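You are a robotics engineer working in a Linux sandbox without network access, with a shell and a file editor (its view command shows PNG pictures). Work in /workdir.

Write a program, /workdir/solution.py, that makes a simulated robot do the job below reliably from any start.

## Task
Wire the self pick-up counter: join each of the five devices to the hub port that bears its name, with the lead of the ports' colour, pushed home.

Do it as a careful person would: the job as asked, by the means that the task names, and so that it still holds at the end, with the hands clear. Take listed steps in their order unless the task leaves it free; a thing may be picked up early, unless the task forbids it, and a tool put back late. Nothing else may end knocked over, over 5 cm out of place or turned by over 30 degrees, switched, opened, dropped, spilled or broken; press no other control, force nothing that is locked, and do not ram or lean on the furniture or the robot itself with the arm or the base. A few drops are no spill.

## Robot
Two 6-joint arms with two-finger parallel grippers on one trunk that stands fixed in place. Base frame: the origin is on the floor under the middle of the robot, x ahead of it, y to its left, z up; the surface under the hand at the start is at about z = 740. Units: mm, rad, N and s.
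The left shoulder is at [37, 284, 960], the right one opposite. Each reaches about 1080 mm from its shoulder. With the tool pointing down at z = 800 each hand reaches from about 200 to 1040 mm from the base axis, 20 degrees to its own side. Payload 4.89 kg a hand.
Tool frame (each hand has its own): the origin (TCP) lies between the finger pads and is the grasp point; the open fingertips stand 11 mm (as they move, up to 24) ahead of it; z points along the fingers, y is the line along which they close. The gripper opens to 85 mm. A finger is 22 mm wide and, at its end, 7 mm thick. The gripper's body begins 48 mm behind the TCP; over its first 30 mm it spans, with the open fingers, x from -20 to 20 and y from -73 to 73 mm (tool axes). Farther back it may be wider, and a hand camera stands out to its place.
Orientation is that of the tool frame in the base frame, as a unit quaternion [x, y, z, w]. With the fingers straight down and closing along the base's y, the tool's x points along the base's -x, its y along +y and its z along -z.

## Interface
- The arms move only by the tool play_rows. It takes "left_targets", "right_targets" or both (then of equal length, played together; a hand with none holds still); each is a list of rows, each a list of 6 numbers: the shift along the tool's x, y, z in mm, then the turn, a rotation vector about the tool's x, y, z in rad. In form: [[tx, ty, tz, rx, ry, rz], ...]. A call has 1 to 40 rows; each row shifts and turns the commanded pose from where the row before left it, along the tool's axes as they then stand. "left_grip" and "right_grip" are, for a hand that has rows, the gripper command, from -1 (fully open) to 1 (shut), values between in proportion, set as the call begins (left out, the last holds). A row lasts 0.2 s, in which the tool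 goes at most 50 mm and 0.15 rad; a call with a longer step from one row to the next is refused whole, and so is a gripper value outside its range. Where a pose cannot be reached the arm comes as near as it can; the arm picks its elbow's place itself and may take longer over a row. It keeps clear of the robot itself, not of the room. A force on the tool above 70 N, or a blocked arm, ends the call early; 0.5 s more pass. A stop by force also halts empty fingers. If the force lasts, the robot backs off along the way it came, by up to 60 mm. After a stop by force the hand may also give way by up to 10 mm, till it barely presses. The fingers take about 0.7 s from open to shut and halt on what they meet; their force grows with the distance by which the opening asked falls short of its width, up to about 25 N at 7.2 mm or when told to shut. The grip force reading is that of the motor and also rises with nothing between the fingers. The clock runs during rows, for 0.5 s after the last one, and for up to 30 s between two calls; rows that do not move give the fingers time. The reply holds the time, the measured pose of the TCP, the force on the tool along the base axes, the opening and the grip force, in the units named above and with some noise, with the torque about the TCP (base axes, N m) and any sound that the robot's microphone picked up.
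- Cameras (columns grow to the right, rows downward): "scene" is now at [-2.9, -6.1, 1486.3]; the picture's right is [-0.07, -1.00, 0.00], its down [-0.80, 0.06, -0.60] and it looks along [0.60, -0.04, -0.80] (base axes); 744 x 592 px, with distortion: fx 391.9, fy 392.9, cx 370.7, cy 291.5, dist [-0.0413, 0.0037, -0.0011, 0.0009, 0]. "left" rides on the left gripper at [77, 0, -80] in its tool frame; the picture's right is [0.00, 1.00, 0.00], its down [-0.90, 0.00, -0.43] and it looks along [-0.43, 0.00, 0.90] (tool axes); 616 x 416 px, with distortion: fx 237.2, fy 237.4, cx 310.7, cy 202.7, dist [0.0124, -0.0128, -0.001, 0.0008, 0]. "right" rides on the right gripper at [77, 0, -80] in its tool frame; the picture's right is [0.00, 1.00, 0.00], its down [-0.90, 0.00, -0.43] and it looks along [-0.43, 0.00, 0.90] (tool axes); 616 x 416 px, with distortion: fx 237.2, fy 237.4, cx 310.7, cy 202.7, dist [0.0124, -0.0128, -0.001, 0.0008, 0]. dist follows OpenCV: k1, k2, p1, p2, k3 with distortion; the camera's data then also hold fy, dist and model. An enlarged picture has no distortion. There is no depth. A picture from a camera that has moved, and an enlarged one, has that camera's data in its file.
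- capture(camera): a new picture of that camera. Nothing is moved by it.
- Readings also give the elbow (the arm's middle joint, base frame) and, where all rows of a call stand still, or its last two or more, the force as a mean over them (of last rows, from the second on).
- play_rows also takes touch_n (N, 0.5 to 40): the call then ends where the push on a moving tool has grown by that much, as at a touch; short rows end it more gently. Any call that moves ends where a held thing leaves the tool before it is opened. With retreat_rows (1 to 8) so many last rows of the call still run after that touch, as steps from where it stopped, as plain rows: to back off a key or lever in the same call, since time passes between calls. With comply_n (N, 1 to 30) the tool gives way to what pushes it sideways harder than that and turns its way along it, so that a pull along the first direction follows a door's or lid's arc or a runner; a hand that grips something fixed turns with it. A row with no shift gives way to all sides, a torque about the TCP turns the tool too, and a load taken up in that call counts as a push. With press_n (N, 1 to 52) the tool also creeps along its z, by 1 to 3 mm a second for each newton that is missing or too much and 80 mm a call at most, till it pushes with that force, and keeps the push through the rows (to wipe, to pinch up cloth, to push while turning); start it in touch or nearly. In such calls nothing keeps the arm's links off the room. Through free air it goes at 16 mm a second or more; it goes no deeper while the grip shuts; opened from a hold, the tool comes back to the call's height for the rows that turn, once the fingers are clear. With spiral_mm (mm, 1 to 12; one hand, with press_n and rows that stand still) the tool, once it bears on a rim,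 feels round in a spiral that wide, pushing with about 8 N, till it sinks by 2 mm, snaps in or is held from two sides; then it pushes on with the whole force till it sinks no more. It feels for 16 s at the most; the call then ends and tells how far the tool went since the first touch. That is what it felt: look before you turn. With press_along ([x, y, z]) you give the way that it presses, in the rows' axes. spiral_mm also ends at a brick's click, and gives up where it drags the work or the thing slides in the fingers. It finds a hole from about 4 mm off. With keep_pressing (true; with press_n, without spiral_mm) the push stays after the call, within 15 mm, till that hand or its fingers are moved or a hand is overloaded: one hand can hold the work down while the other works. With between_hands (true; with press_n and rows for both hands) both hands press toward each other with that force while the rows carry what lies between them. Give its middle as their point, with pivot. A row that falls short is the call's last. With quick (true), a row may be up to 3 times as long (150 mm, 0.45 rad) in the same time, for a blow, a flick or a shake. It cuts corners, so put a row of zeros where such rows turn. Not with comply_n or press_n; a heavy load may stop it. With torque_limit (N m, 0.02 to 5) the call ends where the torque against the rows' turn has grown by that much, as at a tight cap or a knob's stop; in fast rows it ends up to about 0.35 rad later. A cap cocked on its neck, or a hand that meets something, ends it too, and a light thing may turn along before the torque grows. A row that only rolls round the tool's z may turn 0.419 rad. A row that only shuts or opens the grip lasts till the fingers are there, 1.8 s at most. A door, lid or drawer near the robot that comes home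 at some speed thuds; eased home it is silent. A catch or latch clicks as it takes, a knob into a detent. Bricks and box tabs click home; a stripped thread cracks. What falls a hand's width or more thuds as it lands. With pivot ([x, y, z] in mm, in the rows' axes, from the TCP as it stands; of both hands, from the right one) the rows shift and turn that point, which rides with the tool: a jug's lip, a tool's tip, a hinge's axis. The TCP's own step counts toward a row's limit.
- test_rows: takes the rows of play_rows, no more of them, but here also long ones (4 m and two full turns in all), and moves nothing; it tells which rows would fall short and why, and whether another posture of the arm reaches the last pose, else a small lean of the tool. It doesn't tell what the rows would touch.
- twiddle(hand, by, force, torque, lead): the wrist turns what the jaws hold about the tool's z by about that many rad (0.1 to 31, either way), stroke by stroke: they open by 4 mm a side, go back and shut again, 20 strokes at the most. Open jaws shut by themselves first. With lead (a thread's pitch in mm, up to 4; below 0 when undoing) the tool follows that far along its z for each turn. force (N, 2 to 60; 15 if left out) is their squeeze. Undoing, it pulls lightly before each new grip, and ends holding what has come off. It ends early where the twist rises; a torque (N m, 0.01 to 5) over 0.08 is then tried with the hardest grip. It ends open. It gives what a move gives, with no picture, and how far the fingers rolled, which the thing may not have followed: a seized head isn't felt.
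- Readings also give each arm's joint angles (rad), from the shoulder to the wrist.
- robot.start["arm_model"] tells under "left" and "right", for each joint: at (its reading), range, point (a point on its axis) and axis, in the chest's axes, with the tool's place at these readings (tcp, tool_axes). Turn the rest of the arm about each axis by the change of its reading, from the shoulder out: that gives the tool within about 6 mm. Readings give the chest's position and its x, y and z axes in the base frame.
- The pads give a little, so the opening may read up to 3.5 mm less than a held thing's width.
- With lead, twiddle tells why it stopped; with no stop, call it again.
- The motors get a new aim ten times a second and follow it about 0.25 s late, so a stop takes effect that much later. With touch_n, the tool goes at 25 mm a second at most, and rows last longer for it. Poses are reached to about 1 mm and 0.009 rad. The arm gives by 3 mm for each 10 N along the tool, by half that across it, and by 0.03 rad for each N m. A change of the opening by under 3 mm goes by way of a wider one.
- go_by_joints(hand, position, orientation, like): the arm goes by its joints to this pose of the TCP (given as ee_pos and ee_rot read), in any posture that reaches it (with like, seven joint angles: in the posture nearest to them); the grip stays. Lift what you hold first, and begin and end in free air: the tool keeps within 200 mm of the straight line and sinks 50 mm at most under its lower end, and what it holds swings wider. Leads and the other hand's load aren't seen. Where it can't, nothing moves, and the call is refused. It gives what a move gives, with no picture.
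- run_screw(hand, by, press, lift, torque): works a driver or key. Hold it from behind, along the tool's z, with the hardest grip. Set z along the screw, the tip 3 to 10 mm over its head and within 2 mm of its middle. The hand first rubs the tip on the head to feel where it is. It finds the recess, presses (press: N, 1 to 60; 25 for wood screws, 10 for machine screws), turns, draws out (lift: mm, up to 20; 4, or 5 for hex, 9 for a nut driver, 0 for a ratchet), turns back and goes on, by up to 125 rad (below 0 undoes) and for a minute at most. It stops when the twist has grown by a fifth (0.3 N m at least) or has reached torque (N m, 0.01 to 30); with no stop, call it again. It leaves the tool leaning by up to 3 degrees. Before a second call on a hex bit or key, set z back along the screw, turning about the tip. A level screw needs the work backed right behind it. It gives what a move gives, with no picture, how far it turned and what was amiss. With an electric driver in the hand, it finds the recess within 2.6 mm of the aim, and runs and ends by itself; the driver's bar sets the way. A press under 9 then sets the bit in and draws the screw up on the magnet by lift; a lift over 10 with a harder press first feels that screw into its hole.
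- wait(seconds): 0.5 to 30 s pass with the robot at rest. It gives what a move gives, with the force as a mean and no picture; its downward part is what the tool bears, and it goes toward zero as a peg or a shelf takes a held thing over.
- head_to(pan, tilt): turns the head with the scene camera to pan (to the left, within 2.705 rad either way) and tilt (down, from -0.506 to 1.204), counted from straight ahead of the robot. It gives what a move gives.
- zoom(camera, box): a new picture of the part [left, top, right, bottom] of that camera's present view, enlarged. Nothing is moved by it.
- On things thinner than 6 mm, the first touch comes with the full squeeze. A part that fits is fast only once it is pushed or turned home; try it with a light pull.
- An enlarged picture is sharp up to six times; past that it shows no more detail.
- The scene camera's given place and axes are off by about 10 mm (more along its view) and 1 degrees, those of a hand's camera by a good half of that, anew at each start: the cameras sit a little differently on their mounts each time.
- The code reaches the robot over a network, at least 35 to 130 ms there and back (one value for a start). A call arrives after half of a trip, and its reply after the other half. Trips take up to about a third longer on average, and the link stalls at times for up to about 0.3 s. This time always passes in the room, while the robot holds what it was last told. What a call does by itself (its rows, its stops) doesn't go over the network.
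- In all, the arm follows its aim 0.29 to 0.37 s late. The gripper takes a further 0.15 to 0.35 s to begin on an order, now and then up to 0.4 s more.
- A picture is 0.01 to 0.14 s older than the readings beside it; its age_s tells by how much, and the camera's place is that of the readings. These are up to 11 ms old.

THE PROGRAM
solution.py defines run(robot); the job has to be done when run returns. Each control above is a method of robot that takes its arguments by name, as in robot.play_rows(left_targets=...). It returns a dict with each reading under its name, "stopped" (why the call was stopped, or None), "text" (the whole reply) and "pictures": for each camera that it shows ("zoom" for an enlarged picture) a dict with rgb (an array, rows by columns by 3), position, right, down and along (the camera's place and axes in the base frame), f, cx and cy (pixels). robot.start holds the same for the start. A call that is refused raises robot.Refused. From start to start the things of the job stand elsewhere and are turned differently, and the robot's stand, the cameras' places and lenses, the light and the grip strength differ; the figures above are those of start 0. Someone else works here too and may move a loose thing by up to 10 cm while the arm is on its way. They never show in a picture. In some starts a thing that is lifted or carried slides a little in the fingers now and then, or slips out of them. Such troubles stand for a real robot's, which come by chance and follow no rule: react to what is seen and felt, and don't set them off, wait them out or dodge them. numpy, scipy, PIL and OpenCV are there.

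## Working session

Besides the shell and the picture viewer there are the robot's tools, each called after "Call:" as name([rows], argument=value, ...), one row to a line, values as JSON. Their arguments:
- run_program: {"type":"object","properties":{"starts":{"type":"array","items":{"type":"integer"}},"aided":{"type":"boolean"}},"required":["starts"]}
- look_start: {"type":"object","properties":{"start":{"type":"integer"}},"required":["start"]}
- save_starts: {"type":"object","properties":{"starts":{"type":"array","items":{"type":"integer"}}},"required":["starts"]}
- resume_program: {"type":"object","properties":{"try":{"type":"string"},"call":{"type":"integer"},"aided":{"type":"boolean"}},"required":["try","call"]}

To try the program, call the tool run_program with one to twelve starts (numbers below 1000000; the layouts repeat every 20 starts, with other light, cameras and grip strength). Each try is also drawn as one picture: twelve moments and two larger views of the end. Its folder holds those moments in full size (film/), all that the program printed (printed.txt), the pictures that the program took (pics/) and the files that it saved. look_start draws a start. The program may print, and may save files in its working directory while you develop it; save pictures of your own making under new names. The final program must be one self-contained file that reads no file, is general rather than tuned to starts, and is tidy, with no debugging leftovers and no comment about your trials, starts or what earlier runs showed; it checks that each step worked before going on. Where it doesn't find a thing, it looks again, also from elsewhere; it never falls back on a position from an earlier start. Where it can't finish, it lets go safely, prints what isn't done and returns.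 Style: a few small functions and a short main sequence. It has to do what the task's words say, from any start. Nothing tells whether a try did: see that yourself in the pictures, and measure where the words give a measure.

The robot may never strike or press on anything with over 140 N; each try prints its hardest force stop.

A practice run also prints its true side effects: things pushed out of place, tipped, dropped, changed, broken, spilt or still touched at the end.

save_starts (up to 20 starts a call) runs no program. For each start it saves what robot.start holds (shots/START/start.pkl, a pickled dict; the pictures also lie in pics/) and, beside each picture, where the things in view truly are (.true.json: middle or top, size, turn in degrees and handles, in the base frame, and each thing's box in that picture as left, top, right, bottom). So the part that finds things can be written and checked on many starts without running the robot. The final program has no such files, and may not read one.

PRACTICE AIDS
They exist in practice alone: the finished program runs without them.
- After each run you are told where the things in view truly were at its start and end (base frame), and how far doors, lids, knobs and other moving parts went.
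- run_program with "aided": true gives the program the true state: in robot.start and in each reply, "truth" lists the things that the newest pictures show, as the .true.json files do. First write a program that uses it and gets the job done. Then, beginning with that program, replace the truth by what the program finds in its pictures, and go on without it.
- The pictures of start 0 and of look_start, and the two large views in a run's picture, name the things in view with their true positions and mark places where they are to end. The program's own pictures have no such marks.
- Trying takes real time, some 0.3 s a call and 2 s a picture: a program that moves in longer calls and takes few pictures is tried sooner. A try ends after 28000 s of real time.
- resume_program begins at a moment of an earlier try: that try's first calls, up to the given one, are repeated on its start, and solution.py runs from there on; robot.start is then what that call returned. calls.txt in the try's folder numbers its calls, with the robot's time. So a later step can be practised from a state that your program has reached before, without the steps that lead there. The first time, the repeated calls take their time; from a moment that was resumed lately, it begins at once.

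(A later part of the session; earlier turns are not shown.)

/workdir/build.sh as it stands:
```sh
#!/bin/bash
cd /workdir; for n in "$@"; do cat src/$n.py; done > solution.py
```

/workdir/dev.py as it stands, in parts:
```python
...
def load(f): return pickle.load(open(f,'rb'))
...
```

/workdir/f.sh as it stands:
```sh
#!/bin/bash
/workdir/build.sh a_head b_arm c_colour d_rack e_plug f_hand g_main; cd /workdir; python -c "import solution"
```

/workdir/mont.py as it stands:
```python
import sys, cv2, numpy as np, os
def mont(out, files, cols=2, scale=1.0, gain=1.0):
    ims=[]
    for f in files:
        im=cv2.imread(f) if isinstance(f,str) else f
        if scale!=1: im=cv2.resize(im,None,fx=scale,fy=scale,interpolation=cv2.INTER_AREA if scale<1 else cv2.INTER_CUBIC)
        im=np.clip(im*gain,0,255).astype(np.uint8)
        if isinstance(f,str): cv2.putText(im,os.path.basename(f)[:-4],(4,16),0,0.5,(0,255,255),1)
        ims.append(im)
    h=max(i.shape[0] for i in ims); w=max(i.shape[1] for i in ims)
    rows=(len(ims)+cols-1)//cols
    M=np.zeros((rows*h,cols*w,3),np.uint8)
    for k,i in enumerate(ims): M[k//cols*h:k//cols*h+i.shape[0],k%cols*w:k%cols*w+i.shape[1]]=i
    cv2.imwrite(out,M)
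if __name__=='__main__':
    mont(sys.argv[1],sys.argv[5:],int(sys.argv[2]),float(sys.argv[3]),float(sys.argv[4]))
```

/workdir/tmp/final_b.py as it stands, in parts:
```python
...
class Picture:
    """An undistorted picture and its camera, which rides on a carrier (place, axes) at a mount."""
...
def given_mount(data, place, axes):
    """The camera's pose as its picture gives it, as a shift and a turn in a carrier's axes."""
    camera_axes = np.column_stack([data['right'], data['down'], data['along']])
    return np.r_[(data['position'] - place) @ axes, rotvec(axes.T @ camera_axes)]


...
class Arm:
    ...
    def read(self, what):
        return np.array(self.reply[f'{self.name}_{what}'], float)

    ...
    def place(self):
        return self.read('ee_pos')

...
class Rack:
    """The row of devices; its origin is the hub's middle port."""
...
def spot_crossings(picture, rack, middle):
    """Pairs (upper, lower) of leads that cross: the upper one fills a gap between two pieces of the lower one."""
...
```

View /workdir/tmp/b.png

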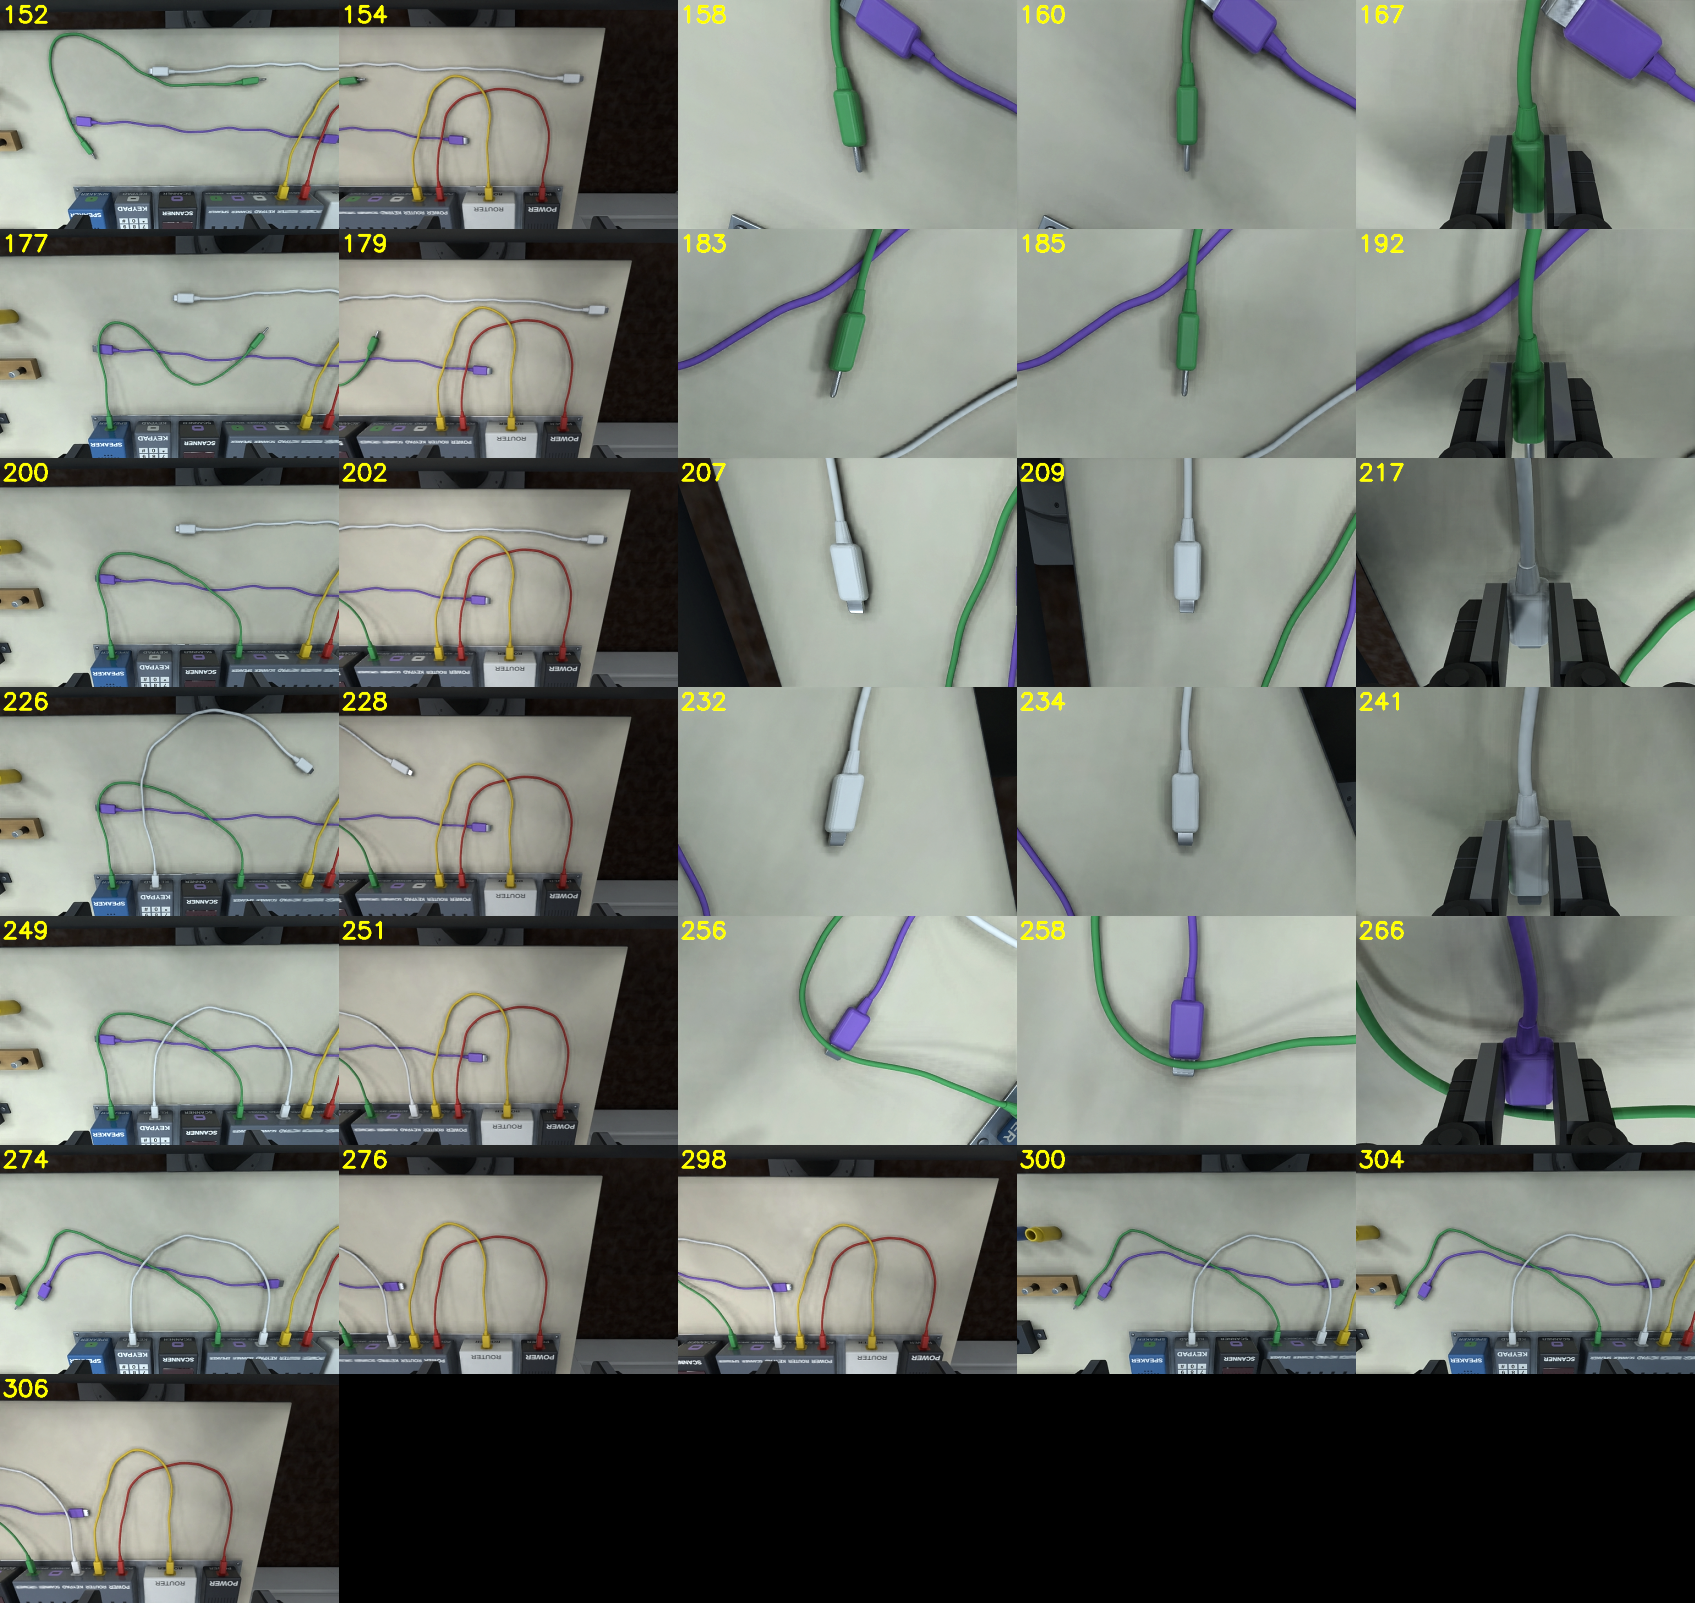

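View /workdir/tmp/a.png

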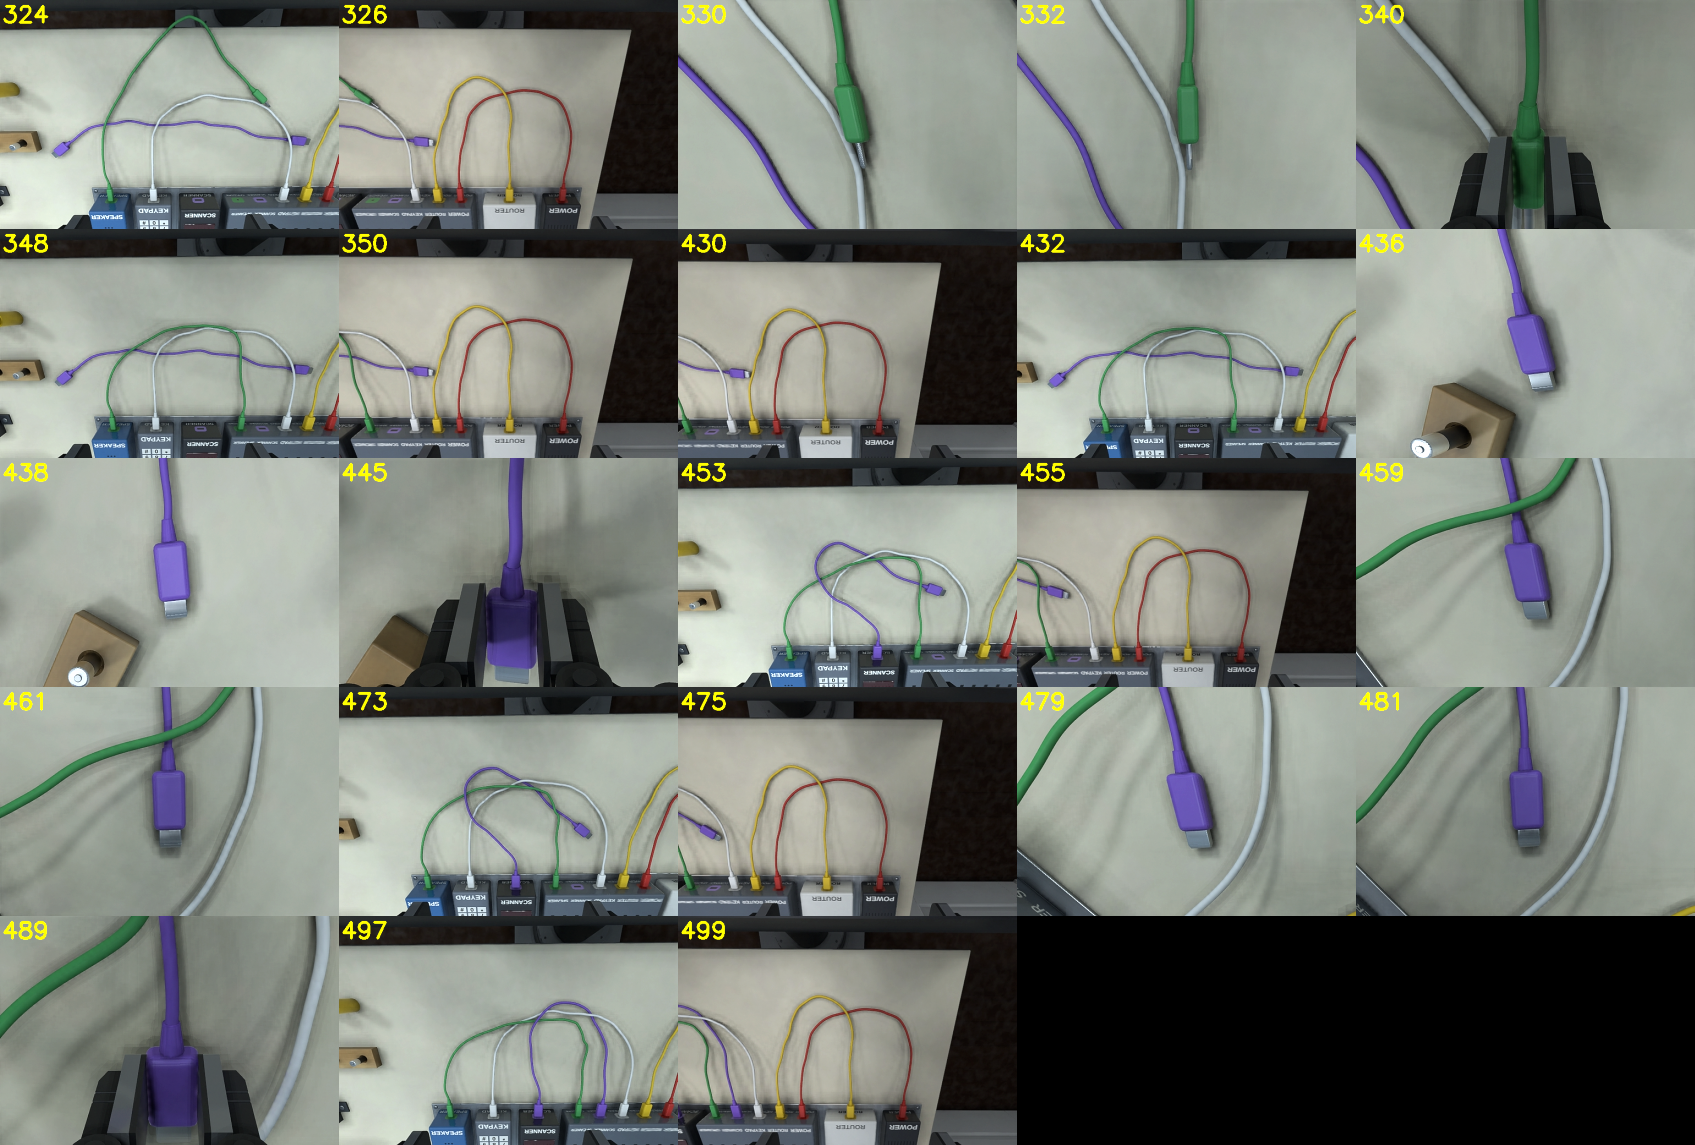

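```bash
cd /workdir && grep -n "SURVEY\|PLUG" runs/030_start110/log.txt | sed -n 11,16p | cut -c1-260; cat > solution.py <<'EOF'
def run(robot):
    print(robot.start.get('stopped'))
    print('\n'.join(l for l in robot.start['text'].split('\n') if l.startswith(('clock', 'right_ee_pos', 'right_force', 'right_open', 'heard', 'stop', 'right hand'))))
EOF
```

```text
40:[146] SURVEY [0, 1, 2, 3] under:p g(217,-274,-90 d0.03) w(228,-194,-90 d0.04) p(148,-338,-90 d0.05) p(112,124,90 d0.05) g(209,249,90 d0.06) w(216,327,90 d0.10)
41:[146] PLUG green [ 217. -274.] tries 0 (9, '')
47:[175] SURVEY [0, 1, 2, 3] under:p g(94,-351,29 d0.01) p(149,-338,-90 d0.04) p(112,124,90 d0.04) g(210,-46,90 d0.04) w(230,-196,-90 d0.05) w(216,327,90 d0.09) g(113,-361,-150 d0.67)
48:[175] PLUG green [  94. -351.] tries 0 (9, 'D')
54:[200] SURVEY [0, 1, 2, 3, 9] under:wp g(150,-92,29 d0.01) p(112,124,90 d0.05) w(230,-196,-90 d0.08) w(216,327,90 d0.14) p(149,-338,-100 d0.34 c0.13) g(170,-103,-150 d0.69)
55:[200] PLUG green [151. -93.] tries 0 (6, '')
```

Call:
resume_program(try="054_start230", call=267)

```text
start 230: the program ran to its end; ended at 484 s after 0 calls; force stops 1, the hardest at 100 N; side effects: counter purple lead b is still touched; picture: runs/055_start230/film.png
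truly, at the start (base frame, mm): red lead middle [400.0, 19.0, 743.0]; red plug middle [396.0, 271.0, 746.0], turned 1.0 degrees; red plug middle [405.0, -233.0, 746.0], turned -179.0 degrees; purple lead middle [348.0, -133.0, 742.0]; purple plug middle [370.0, 98.0, 745.0], turned -5.0 degrees; purple plug middle [327.0, -363.0, 745.0], turned 175.0 degrees; yellow lead middle [419.0, -96.0, 743.0]; yellow plug middle [429.0, 147.0, 746.0], turned -3.0 degrees; yellow plug middle [408.0, -339.0, 746.0], turned 178.0 degrees; green lead middle [263.0, -38.0, 742.0]; green plug middle [267.0, 227.0, 745.0], turned -1.0 degrees; green plug middle [259.0, -301.0, 745.0], turned 179.0 degrees; white lead middle [251.0, 42.0, 742.0]; white plug middle [258.0, 302.0, 745.0], turned -1.0 degrees; white plug middle [246.0, -218.0, 745.0], turned 179.0 degrees; battery middle [361.0, -517.0, 767.0], turned -90.0 degrees
truly, at the end (base frame, mm): red lead middle [339.0, 173.0, 754.0]; red plug middle [462.0, 265.0, 775.0], turned -90.0 degrees; red plug middle [462.0, 63.0, 774.0], turned -90.0 degrees; purple lead middle [361.0, -230.0, 775.0]; purple plug middle [360.0, -9.0, 745.0], turned 4.0 degrees; purple plug middle [327.0, -436.0, 830.0], turned 178.0 degrees; yellow lead middle [337.0, 98.0, 756.0]; yellow plug middle [464.0, 160.0, 775.0], turned -90.0 degrees; yellow plug middle [464.0, 19.0, 775.0], turned -90.0 degrees; green lead middle [363.0, -322.0, 796.0]; green plug middle [462.0, -114.0, 775.0], turned -88.0 degrees; green plug middle [416.0, -454.0, 754.0], turned -89.0 degrees; white lead middle [341.0, -152.0, 770.0]; white plug middle [460.0, -25.0, 775.0], turned -90.0 degrees; white plug middle [460.0, -281.0, 775.0], turned -90.0 degrees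; tag barrel middle [271.0, -517.0, 772.0], turned -90.0 degrees
stopped in row 11 (right hand): the force on the tool passed its limit at 100 N (the readings are from after the stop); the commanded pose is now the measured one
clock: 483.9
right_ee_pos: [326.4, -430.9, 854.6]
right_force: [-1.2, -1.1, 0.3]
right_opening: 16.9
heard: pop
stops so far: 1, the hardest at 100 N
stopped in row 11 (right hand): the force on the tool passed its limit at 100 N (the readings are from after the stop); the commanded pose is now the measured one
```

```bash
cd /workdir && ./f.sh && md5sum solution.py
```

```text
24492b3e3da27cf9e6526ae82b9bb6af  solution.py
```

```bash
cd /workdir && ls runs/*/calls.pkl | wc -l; ls runs/0[23]*/calls.pkl 2>/dev/null | head -30 | tr '\n' ' '; for r in runs/03[678]* runs/054*; do echo -n "$(basename $r):$(ls $r/pics 2>/dev/null | wc -l) "; done; cat > t27.py <<'EOF'
import glob, json, sys, re
from mont import mont
exec(''.join(open(f'/workdir/src/{n}.py').read() for n in 'a_head b_arm c_colour d_rack e_plug'.split()))
def views(run):
    out=[]
    for j in sorted(glob.glob(f'runs/{run}/pics/*_zoom.json')):
        d=json.load(open(j))
        if abs(d['position'][2]-1130)<12 and d['along'][0]>.35:
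            d['rgb']=cv2.imread(j[:-4]+'png')[...,::-1]; base=np.zeros(3),np.eye(3)
            p=Picture(d,base,given_mount(d,*base)); out.append((j[-13:-10],p,np.r_[p.place[0]+77,p.place[1],740]))
    return out[:-2]
rack=Rack([500,0,775,0])
def one(run):
    return run,[(n,','.join(sorted(u[0]+l[0] for u,l in spot_crossings(p,rack,m)))) for n,p,m in views(run)[:12]]
if __name__=='__main__':
    import multiprocessing as mp
    for run,r in mp.Pool(4).map(one,[d.split('/')[1] for d in sorted(glob.glob('runs/054*'))]):
        print(run,' | '.join(b for a,b in r))
EOF
echo; python t27.py
```

```text
26
036_start1023:0 036_start1028:0 036_start1032:0 036_start1034:0 036_start1040:0 036_start1041:0 036_start1068:0 036_start112:0 037_start200:0 037_start201:0 037_start202:0 037_start203:0 037_start204:0 037_start205:0 037_start206:0 037_start207:0 037_start208:0 037_start209:0 038_start210:0 038_start211:0 038_start212:0 038_start213:0 038_start214:0 038_start215:0 038_start216:0 038_start217:0 038_start218:0 038_start219:0 054_start230:190 054_start231:144 054_start232:152 054_start233:136 054_start234:148 054_start235:136 054_start236:154 054_start237:136 054_start238:144 054_start239:136 
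054_start230  |  | yw |  | yg,yp,yr,yw |  | yg,yp,yr,yw |  | rp,wp,yg,yp,yr |  |  | rp,wp,yp,yr,yw
054_start231  | yg | yg,yr |  | wg,yg,yr |  | yg,yp,yr |  | yg,yp,yr |  | yg,yp,yr | 
054_start232 gw,wg | gw,wg | gw,wg,yr | gw,wg | wg,yg,yp,yr | gw | rp,wg,yg,yp,yr | gw | rp,wg,yr,yw | gw | gw | wg,yr,yw
054_start233 gy | rp | gp,rp,wp |  | gp,gr,gy,rp,wp |  | yr | gp,gr,rp,wp | yp,yr | gp,gr,rp,wp | rp,yp,yr | gp
054_start234 wg |  | yr | wg | gy,yg,yp,yr | wg | gy,yg,yp,yr,yw | wg | gy,yg,yp,yr | wg | rp,yg,yp,yr | wg
054_start235  |  | yr |  | yg,yp,yr |  | gr,wr,yg,yp,yr |  | rg,yg,yp,yr |  | gp | yr
054_start236  | yg | yg,yr |  | yr |  | yg,yp,yr |  | yg,yw |  | rg,rp,wp,yg,yp,yr | 
054_start237 yg |  | yr,yw |  | yg,yp,yr,yw |  | yg,yr |  | rg,yg,yp,yr,yw |  | gp | yp,yr,yw
054_start238  | rp | yr,yw | rp | yw | rp | yg,yp,yr,yw | rp | rp,wp,yg,yp,yr,yw |  | rp,yg,yp,yr,yw | 
054_start239  |  | yr |  | yg,yp,yr |  | yg,yp,yr |  | rp,wp,yg,yp,yr |  | pg | yg,yr
```

```bash
cd /workdir && cat f.sh b.sh ed.py && wc -l src/* && md5sum solution.py tmp/final_b.py && cat src/a_head* src/b_arm* src/c_colour*
```

```text
#!/bin/bash
/workdir/build.sh a_head b_arm c_colour d_rack e_plug f_hand g_main; cd /workdir; python -c "import solution"
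#!/bin/bash
/workdir/build.sh a_head b_arm c_colour d_rack e_plug f_hand g_main z_dev; cd /workdir; python -c "import solution"
def sub(f,a,b):
    f='/workdir/src/'+f+'.py'; s=open(f).read(); assert s.count(a)==1,(f,a,s.count(a)); open(f,'w').write(s.replace(a,b))
def between(f,a,b,new):
    f='/workdir/src/'+f+'.py'; s=open(f).read(); i=s.index(a); j=s.index(b,i) if b else len(s); open(f,'w').write(s[:i]+new+s[j:])
   76 src/a_head.py
  139 src/b_arm.py
   36 src/c_colour.py
  138 src/d_rack.py
  148 src/e_plug.py
  308 src/f_hand.py
  184 src/g_main.py
   79 src/x_aided.py
   43 src/x_exp.py
   10 src/x_fault.py
   22 src/x_reach.py
   36 src/x_ret.py
   38 src/x_roll.py
    8 src/x_survey.py
   53 src/z_dev.py
 1318 total
24492b3e3da27cf9e6526ae82b9bb6af  solution.py
24492b3e3da27cf9e6526ae82b9bb6af  tmp/final_b.py
"""Wires the pick-up counter: each lead joins a device to the hub port of the same colour.

The hand cameras find the rack and the plugs. A lead's first plug is drawn outward and goes into its device,
its second one is folded back to the hub. The table is looked over after every step. Units are mm, rad and N.
"""
from collections import namedtuple
from functools import lru_cache
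from itertools import product

import cv2
import numpy as np
from numpy.lib.stride_tricks import sliding_window_view
from scipy.optimize import least_squares
from scipy.spatial.transform import Rotation
from scipy.special import expit

UP = np.array([0., 0., 1.])
HANDS = ('left', 'right')
STILL = [0.] * 6
TABLE_Z = 740.
FINGER_REACH = 23.7
TILTS = (0., .3, .5)
MOST_TRIES, MOST_ROUNDS, MOST_CHECKS = 6, 45, 4
HANG_LANES = (170., 150., 185., 160.)

# The rack: each port's colour and its place along the front, to the left of the hub's middle.
PORTS = [('red', 290.), ('yellow', 185.), ('red', 88.), ('yellow', 44.), ('white', 0.),
         ('purple', -44.), ('green', -88.), ('purple', -167.), ('white', -256.), ('green', -341.)]
HUB, LEFT_LEADS = range(2, 7), ('yellow', 'red')
PORT_RISE = 35.
PORT_PLATE = (23.1, 19.1)
RACK_SPAN, RACK_HEIGHT = (-378., 328.), 80.
# The part of the table where leads can lie: how far out from the front, and from where to where along it.
MAT = (310., -468., 400.)
# How far to the left or right a lead is drawn by one plug to bring its other plug in front of the hub.
DRAW_LEFT, DRAW_RIGHT = 580., -497.

# A plug is a boot, a block and a metal tip in a line.
Shape = namedtuple('Shape', 'width height tip')
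PLUGS = {'red': Shape(12., 12., 10.), 'yellow': Shape(15., 13., 13.), 'white': Shape(14., 10., 6.),
         'purple': Shape(17., 10., 9.), 'green': Shape(11., 11., 14.)}
BLOCK, BOOT, ROUNDING, WHITE_TOP = 28., 10., 2.8, 5.
YAWS = np.radians(np.arange(-180, 180, 10))


def mate(index):
    """The other port of the same colour."""
    return next(other for other, (colour, _) in enumerate(PORTS) if colour == PORTS[index][0] and other != index)


def device_port(colour):
    return next(index for index, (other, _) in enumerate(PORTS) if other == colour and index not in HUB)


def outward(colour):
    """1 if a lead's device stands left of the hub, -1 if right of it."""
    return 1 if colour in LEFT_LEADS else -1


def turn(axis, angle):
    return Rotation.from_rotvec(np.asarray(axis, float) * angle).as_matrix()


def heading(yaw):
    return np.array([np.cos(yaw), np.sin(yaw), 0.])


def pointing_down(yaw, tilt=0.):
    """The tool's axes with the fingers down and the camera looking towards yaw, the wrist leaning back by tilt."""
    return turn(UP, yaw) @ np.diag([-1., 1., -1.]) @ turn([0, 1, 0], -tilt)


def rotvec(matrix):
    return Rotation.from_matrix(matrix).as_rotvec()


# ---------------------------------------------------------------- arms and cameras

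class Picture:
    """An undistorted picture and its camera, which rides on a carrier (place, axes) at a mount."""

    def __init__(self, data, carrier, mount):
        self.f, self.centre = data['f'], np.array([data['cx'], data['cy']])
        self.carrier = carrier
        self.set_mount(mount)
        self.rgb = unclip(data['rgb'], self.f / (self.place[2] - TABLE_Z))

    def set_mount(self, mount):
        place, axes = self.carrier
        self.place, self.axes = place + axes @ mount[:3], axes @ turn(mount[3:], 1)

    def project(self, points):
        local = (np.asarray(points) - self.place) @ self.axes
        return local[..., :2] / np.maximum(local[..., 2:], 1) * self.f + self.centre

    def shows(self, points):
        pixels = self.project(points)
        return ((pixels >= 0) & (pixels <= np.array(self.rgb.shape[1::-1]) - 1)).all(axis=-1)

    def sample(self, points, image=None):
        pixels = self.project(points).astype(np.float32)
        return cv2.remap(self.rgb if image is None else image, pixels[..., 0], pixels[..., 1], cv2.INTER_LINEAR)


def unclip(rgb, pixels_per_mm):
    """Gives narrow things that are too bright for the camera the bluish tint by which the white lead is known."""
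    rgb, size = np.array(rgb, np.float32), int(19 * pixels_per_mm)
    narrow = cv2.morphologyEx(rgb.max(axis=-1), cv2.MORPH_TOPHAT, np.ones((size, size)))
    rgb[..., 2] += 30 * np.clip((rgb[..., 2] - 245) / 8, 0, 1) * np.clip((narrow - 8) / 10, 0, 1)
    return rgb


def given_mount(data, place, axes):
    """The camera's pose as its picture gives it, as a shift and a turn in a carrier's axes."""
    camera_axes = np.column_stack([data['right'], data['down'], data['along']])
    return np.r_[(data['position'] - place) @ axes, rotvec(axes.T @ camera_axes)]


def plane_grid(middle, across, down, width, height, step):
    """The points of a rectangle in space, laid out like a picture's pixels."""
    columns, rows = (np.arange(-round(size / 2 / step), round(size / 2 / step) + 1) * step for size in (width, height))
    return middle + columns[None, :, None] * across + rows[:, None, None] * down


class Arm:
    """One arm with its gripper and camera, moved by poses (place, axes) in the base frame."""

    def __init__(self, robot, name):
        self.robot, self.name = robot, name
        self.side = 1 if name == 'left' else -1
        self.reply, self.lens = robot.start, robot.start['pictures'][name]
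        self.aim, self.aim_axes = self.place, self.axes
        self.mount = self.given_mount = given_mount(self.lens, self.place, self.axes)

    def read(self, what):
        return np.array(self.reply[f'{self.name}_{what}'], float)

    def heard(self, sound):
        return sound in str(self.reply.get('heard', ''))

    @property
    def place(self):
        return self.read('ee_pos')

    @property
    def axes(self):
        return Rotation.from_quat(self.read('ee_rot')).as_matrix()

    def rows_through(self, stops, step, angle):
        """The rows from the commanded pose through stops, each a place or a pose, and the pose they end at."""
        rows, place, axes = [], self.aim, self.aim_axes
        for stop in stops:
            goal, goal_axes = stop if isinstance(stop, tuple) else (stop, axes)
            shift, swing = (goal - place) @ axes, rotvec(axes.T @ goal_axes)
            count = int(max(1, np.ceil(np.linalg.norm(shift) / step), np.ceil(np.linalg.norm(swing) / angle)))
            rows += [(np.r_[shift @ turn(swing, i / count), swing] / count).tolist() for i in range(count)]
            place, axes = goal, goal_axes
        return rows, place, axes

    def reaches(self, *stops):
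        rows = self.rows_through(stops, 200., .8)[0]
        try:
            return 'fall short' not in self.robot.test_rows(**{f'{self.name}_targets': rows})['text']
        except self.robot.Refused:
            return False

    def move(self, *stops, step=40., rest=0, opening=None, **options):
        """Goes through stops; tells whether nothing stopped it."""
        rows, self.aim, self.aim_axes = self.rows_through(stops, step, .12)
        rows += [STILL] * rest
        if opening is not None:
            options[f'{self.name}_grip'] = float(np.clip(1 - opening / 42.5, -1, 1))
        for first in range(0, len(rows), 40):
            self.reply = self.robot.play_rows(**{f'{self.name}_targets': rows[first:first + 40]}, **options)
            if self.reply['stopped'] or 'out of reach' in self.reply['text'] or 'press_n' in options:
                self.aim, self.aim_axes = self.place, self.axes
                return False
        self.track()
        return True

    def track(self):
        """The joints move in small steps, so the commanded pose is kept as a mean of the readings in free air."""
        if np.linalg.norm(self.read('force')) < 3:
            gain = .35 if np.linalg.norm(self.place - self.aim) < 10 else 1
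            self.aim = self.aim + gain * (self.place - self.aim)
            self.aim_axes = self.aim_axes @ turn(rotvec(self.aim_axes.T @ self.axes), gain)

    def travel(self, place, yaw):
        """Goes through free air with open fingers, first turning a wrist that is near its end back."""
        wrist = self.read('joint angles')[-1]
        unwound = self.aim_axes @ turn(UP, wrist - np.clip(wrist, -1.7, 1.7))
        self.move((self.aim, unwound), (place, pointing_down(yaw)), rest=1, opening=85)

    def grip(self, opening):
        self.move(rest=1, opening=opening)

    def look(self, box):
        data = self.robot.zoom(camera=self.name, box=list(box))['pictures']['zoom']
        return Picture(data, (self.place, self.axes), self.mount)

    def look_at(self, point):
        """A picture enlarged three times around a point."""
        size = np.array(self.lens['rgb'].shape[1::-1])
        corner = Picture(self.lens, (self.place, self.axes), self.mount).project(point) - size / 6
        corner = np.clip(corner, 0, size - size // 3).astype(int)
        return self.look(np.r_[corner, corner + size // 3].tolist())

    def viewpoint(self, target, azimuth, elevation, distance, roll=0.):
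        """The tool's pose at which the camera looks at target."""
        along = np.cos(elevation) * heading(azimuth) - np.sin(elevation) * UP
        right = heading(azimuth + np.pi / 2)
        axes = np.column_stack([right, np.cross(along, right), along]) @ turn(UP, roll) @ turn(self.mount[3:], -1)
        return target - distance * along - axes @ self.mount[:3], axes


# ---------------------------------------------------------------- colours

# Each colour against the table top, as log(red / green) and log(blue / green).
TINTS = {'red': (.89, .05), 'yellow': (.11, -.92), 'purple': (.23, .77), 'green': (-.59, -.35)}


def table_colour(picture, middle, size=300):
    points = plane_grid(np.r_[middle[:2], TABLE_Z], heading(0), heading(np.pi / 2), .6 * size, size, 4)
    shown = picture.shows(points)
    return np.median(picture.sample(points)[shown] if shown.any() else picture.rgb.reshape(-1, 3), axis=0)


def likeness(rgb, table, colour):
    """How much each pixel has of a colour: about 1 for the pure colour, 0 for any other."""
    ratio = np.log((rgb + 4) / (table + 4))
    red, blue = ratio[..., 0] - ratio[..., 1], ratio[..., 2] - ratio[..., 1]
    a, b = np.array(TINTS[colour]) / np.dot(TINTS[colour], TINTS[colour])
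    return np.clip(red * a + blue * b - 1.2 * np.abs(red * b - blue * a), 0, 1).astype(np.float32)


def lead_maps(rgb, table):
    """For each lead, how far each pixel belongs to it. White is a little bluer than the table, and not dark."""
    maps = {colour: likeness(rgb, table, colour) for colour in TINTS}
    ratio = np.log((rgb + 4) / (table + 4))
    white = np.minimum.reduce([(ratio[..., 2] - ratio[..., 0] - .02) / .1, (ratio.mean(axis=-1) + .55) / .25,
                               (.22 - np.maximum.reduce([maps[c] for c in ('red', 'yellow', 'green')])) / .1,
                               (.3 - maps['purple']) / .1])
    lit = np.clip((ratio.max(axis=-1) + 1.4) / .3, 0, 1)
    maps = {colour: np.clip((match - .12) / .42, 0, 1) * lit for colour, match in maps.items()}
    return {**maps, 'white': np.clip(white, 0, 1).astype(np.float32)}


def own_and_other(maps, colour):
    return maps[colour], np.maximum.reduce([match for other, match in maps.items() if other != colour])
```

```bash
cd /workdir && cat src/e_plug*; cat t27.py
```

```text
# ---------------------------------------------------------------- loose plugs

class Plug:
    """A plug's pose: its block's middle, then yaw, pitch and roll. Its x axis points to the tip."""

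    def __init__(self, colour, pose, doubt=0., cover=0.):
        self.colour, self.shape, self.pose = colour, PLUGS[colour], np.array(pose, float)
        self.place, self.yaw = self.pose[:3], self.pose[3]
        self.axes = Rotation.from_euler('ZYX', self.pose[3:]).as_matrix()
        self.doubt, self.cover = doubt, cover

    def parts(self):
        return [self.place + part @ self.axes.T for part in plug_parts(self.colour)]


@lru_cache(maxsize=None)
def plug_parts(colour):
    """The corners of the convex parts that show a lead's colour: block, boot, cable stub, and a white one's tip."""
    width, height, tip = PLUGS[colour]
    signs = np.array(list(product((-1, 1), repeat=3)))
    ring = np.array([[0, np.cos(angle), np.sin(angle)] for angle in np.arange(8) * np.pi / 4])
    block = np.concatenate([signs * (np.array([BLOCK, width, height]) / 2 - ROUNDING * (1 - way / np.linalg.norm(way)))
                            for way in (signs[1:] + 1) / 2])
    boot = np.r_[3.8 * ring - [BLOCK / 2 - 2, 0, 0], 2.9 * ring - [BLOCK / 2 + BOOT, 0, 0]]
    stub = np.r_[2.2 * ring - [BLOCK / 2 + BOOT - 2, 0, 0], 2.2 * ring - [BLOCK / 2 + BOOT + 5, 0, 0]]
    blade = signs * [tip / 2 + 1, 4, 1.5] + [BLOCK / 2 + tip / 2 - 1, 0, 0]
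    return [block, boot, stub] + [blade] * (colour == 'white')


def outside(corners, pixels):
    """How far pixels lie outside the convex hull of corners; below zero within it."""
    hull = corners[cv2.convexHull(corners.astype(np.float32), returnPoints=False)[:, 0]]
    normals = (np.roll(hull, -1, axis=0) - hull)[:, ::-1] * [1, -1]
    normals /= np.linalg.norm(normals, axis=1, keepdims=True) + 1e-9
    return (pixels @ normals.T - (hull * normals).sum(axis=1)).max(axis=-1)


@lru_cache(maxsize=None)
def plug_templates(colour, step):
    """For each of YAWS, weights for the inside of a plug seen from above, its block alone, and the ring around it."""
    masks = []
    for yaw in YAWS:
        grid = plane_grid(np.zeros(3), heading(0), heading(np.pi / 2), 63, 63, step).reshape(-1, 3) @ turn(UP, yaw)
        distances = [outside(part[:, :2], grid[:, :2]) for part in plug_parts(colour)]
        nearest = np.min(distances, axis=0)
        masks.append([nearest < -.5, distances[0] < -1, (nearest > 2) & (nearest < 7) & (grid[:, 0] > -26)])
    return (masks / np.sum(masks, axis=2, keepdims=True)).astype(np.float32).transpose(1, 2, 0)


def seated_plug(rack, index):
    return Plug(PORTS[index][0], np.r_[rack.point(BLOCK / 2, PORTS[index][1], PORT_RISE), rack.yaw, 0, 0])


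def spot_plugs(picture, rack, middle, size, colours, seated):
    """Roughly finds the loose plugs in a square around middle, the surest first."""
    step, reach = 1.5, 21
    points = plane_grid(np.r_[middle[:2], rack.table_z + 7], heading(0), heading(np.pi / 2), size, size, step)
    out, along = rack.locate(points)
    shown = picture.shows(points) & (out > 0)
    near = shown & (out < 70)
    for index in seated:
        corners = picture.project(np.concatenate(seated_plug(rack, index).parts()))
        shown[near] &= outside(corners, picture.project(points[near])) > 2
    allowed = shown & (out > 14) & (out < MAT[0]) & (along > MAT[1]) & (along < MAT[2])
    maps = lead_maps(picture.sample(points), table_colour(picture, middle, .6 * size))
    plugs = []
    for colour in colours:
        own, other = (match * shown for match in own_and_other(maps, colour))
        cells = allowed & (cv2.blur(own, (9, 9)) > .25) & (cv2.blur(np.maximum(own, other), (7, 7)) > .6)
        own, other = (sliding_window_view(np.pad(match, reach), (2 * reach + 1,) * 2)[cells]
                      .reshape(-1, (2 * reach + 1) ** 2) for match in (own, np.minimum(other, 1 - own)))
        inner, block, ring = plug_templates(colour, step)
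        scores, covers, places = (2 * own + other) @ inner - 1.5 * own @ ring - 1, other @ block, points[cells]
        while scores.size and scores.max() > .3:
            cell, yaw = np.unravel_index(scores.argmax(), scores.shape)
            plugs.append(Plug(colour, np.r_[places[cell], YAWS[yaw], 0, 0], 1 - scores.max(), covers[cell, yaw]))
            scores[np.linalg.norm(places - places[cell], axis=1) < 22] = 0
    return sorted(plugs, key=lambda plug: plug.doubt)


def fit_plug(pictures, rack, rough):
    """Fits a plug's outline to pictures from two places; its doubt is the share of the outline that stays empty."""
    colour, (width, height, _) = rough.colour, rough.shape

    def patches(step):
        for picture in pictures:
            points = plane_grid(rough.place, heading(rough.yaw), heading(rough.yaw + np.pi / 2), 64, 40, step)
            scale = picture.f / np.linalg.norm(rough.place - picture.place)
            rgb = picture.sample(points, cv2.GaussianBlur(picture.rgb, (0, 0), .4 * step * scale))
            own, other = own_and_other(lead_maps(rgb, table_colour(picture, rough.place, 120)), colour)
            yield picture, picture.project(points), own, 1 - cv2.dilate(other, np.ones((3, 3))), scale

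    def misfits(pose, views, softness):
        parts, rows = Plug(colour, pose).parts(), []
        if colour == 'white':  # its lower sides take on the table's tint
            parts[0][:, 2] = np.maximum(parts[0][:, 2], parts[0][:, 2].max() - WHITE_TOP)
        for picture, pixels, own, weight, scale in views:
            distance = np.min([outside(picture.project(part), pixels) for part in parts], axis=0)
            rows.append(((expit(-distance / scale / softness) - own) * weight).ravel())
        return np.concatenate(rows + [[(pose[2] - rack.table_z - height / 2) / 6, 3 * pose[4], np.sin(pose[5])]])

    def refine(pose, views, softness):
        return least_squares(misfits, pose, args=(views, softness), x_scale=[1, 1, 1, .05, .05, .1],
                             ftol=1e-3, max_nfev=25)

    coarse = list(patches(1.2))
    fits = [refine(rough.pose + [0, 0, 0, flip, 0, roll], coarse, .45) for flip in (0, np.pi) for roll in (.1, 1.4)]
    fit = refine(min(fits, key=lambda fit: fit.cost).x, list(patches(.5)), .25)
    return Plug(colour, fit.x, np.sum(np.maximum(fit.fun[:-3], 0) ** 2) * .5 ** 2 / (len(pictures) * BLOCK * width))


def lag(picture, plug, front, span, table_behind):
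    """How far a plug lies behind its pose, within span, by its outline from its boot to front; and how much of its
    block another lead hides. Deep shadows count neither way."""
    step, ahead, side = .4, plug.axes[:, 0], heading(plug.yaw + np.pi / 2)
    middle, width, length = plug.place + (front - 28) / 2 * ahead, plug.shape.width + 2, front + 28
    pixels = picture.project(plane_grid(middle, side, -ahead, width, length, step))
    distances = [outside(picture.project(part), pixels) for part in plug.parts()]
    searched = plane_grid(middle - np.mean(span) * ahead, side, -ahead, width + 8, length + np.ptp(span), step)
    rgb, table = picture.sample(searched), table_colour(picture, plug.place - table_behind * ahead, 2 * table_behind)
    own, other = own_and_other(lead_maps(rgb, table), plug.colour)
    unsure = np.maximum(other, np.clip(3.5 - 5 * rgb.max(axis=-1) / table.max(), 0, 1))
    outline, block = np.float32(np.min(distances, axis=0) < 0), np.float32(distances[0] < distances[0].min() / 3)
    misfit = cv2.matchTemplate(np.maximum(own, unsure / 2), outline, cv2.TM_SQDIFF)
    best = np.unravel_index(misfit.argmin(), misfit.shape)
    return span[0] + step * best[0], cv2.matchTemplate(other, block / block.sum(), cv2.TM_CCORR)[best]


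def spot_crossings(picture, rack, middle):
    """Pairs (upper, lower) of leads that cross: the upper one fills a gap between two pieces of the lower one."""
    points = plane_grid(middle + 4 * UP, rack.left, rack.inward, 480, 270, 1.)
    maps = lead_maps(picture.sample(points), table_colour(picture, middle))
    lines = [cv2.line(np.zeros((41, 41), np.uint8), (0, 20 - rise), (40, 20 + rise), 1) for rise in range(-20, 21, 2)]

    def bridged(mask):
        return np.any([cv2.morphologyEx(np.uint8(mask), cv2.MORPH_CLOSE, line) for line in lines], axis=0)

    pairs = set()
    for lower, match in maps.items():
        mask = cv2.morphologyEx(np.uint8(match > .5), cv2.MORPH_OPEN, np.ones((2, 2)))
        _, labels, boxes, _ = cv2.connectedComponentsWithStats(mask)
        pieces = [labels == label for label in np.flatnonzero((boxes[:, 2] > 32) & (boxes[:, 4] > 150))[1:]]
        if len(pieces) > 1:
            gaps = bridged(np.any(pieces, axis=0)) & ~np.any([bridged(piece) for piece in pieces], axis=0)
            pairs |= {(upper, lower) for upper in maps if upper != lower and (maps[upper][gaps] > .5).sum() > 18}
    return pairs


import glob, json, sys, re
from mont import mont
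exec(''.join(open(f'/workdir/src/{n}.py').read() for n in 'a_head b_arm c_colour d_rack e_plug'.split()))
def views(run):
    out=[]
    for j in sorted(glob.glob(f'runs/{run}/pics/*_zoom.json')):
        d=json.load(open(j))
        if abs(d['position'][2]-1130)<12 and d['along'][0]>.35:
            d['rgb']=cv2.imread(j[:-4]+'png')[...,::-1]; base=np.zeros(3),np.eye(3)
            p=Picture(d,base,given_mount(d,*base)); out.append((j[-13:-10],p,np.r_[p.place[0]+77,p.place[1],740]))
    return out[:-2]
rack=Rack([500,0,775,0])
def one(run):
    return run,[(n,','.join(sorted(u[0]+l[0] for u,l in spot_crossings(p,rack,m)))) for n,p,m in views(run)[:12]]
if __name__=='__main__':
    import multiprocessing as mp
    for run,r in mp.Pool(4).map(one,[d.split('/')[1] for d in sorted(glob.glob('runs/054*'))]):
        print(run,' | '.join(b for a,b in r))
```

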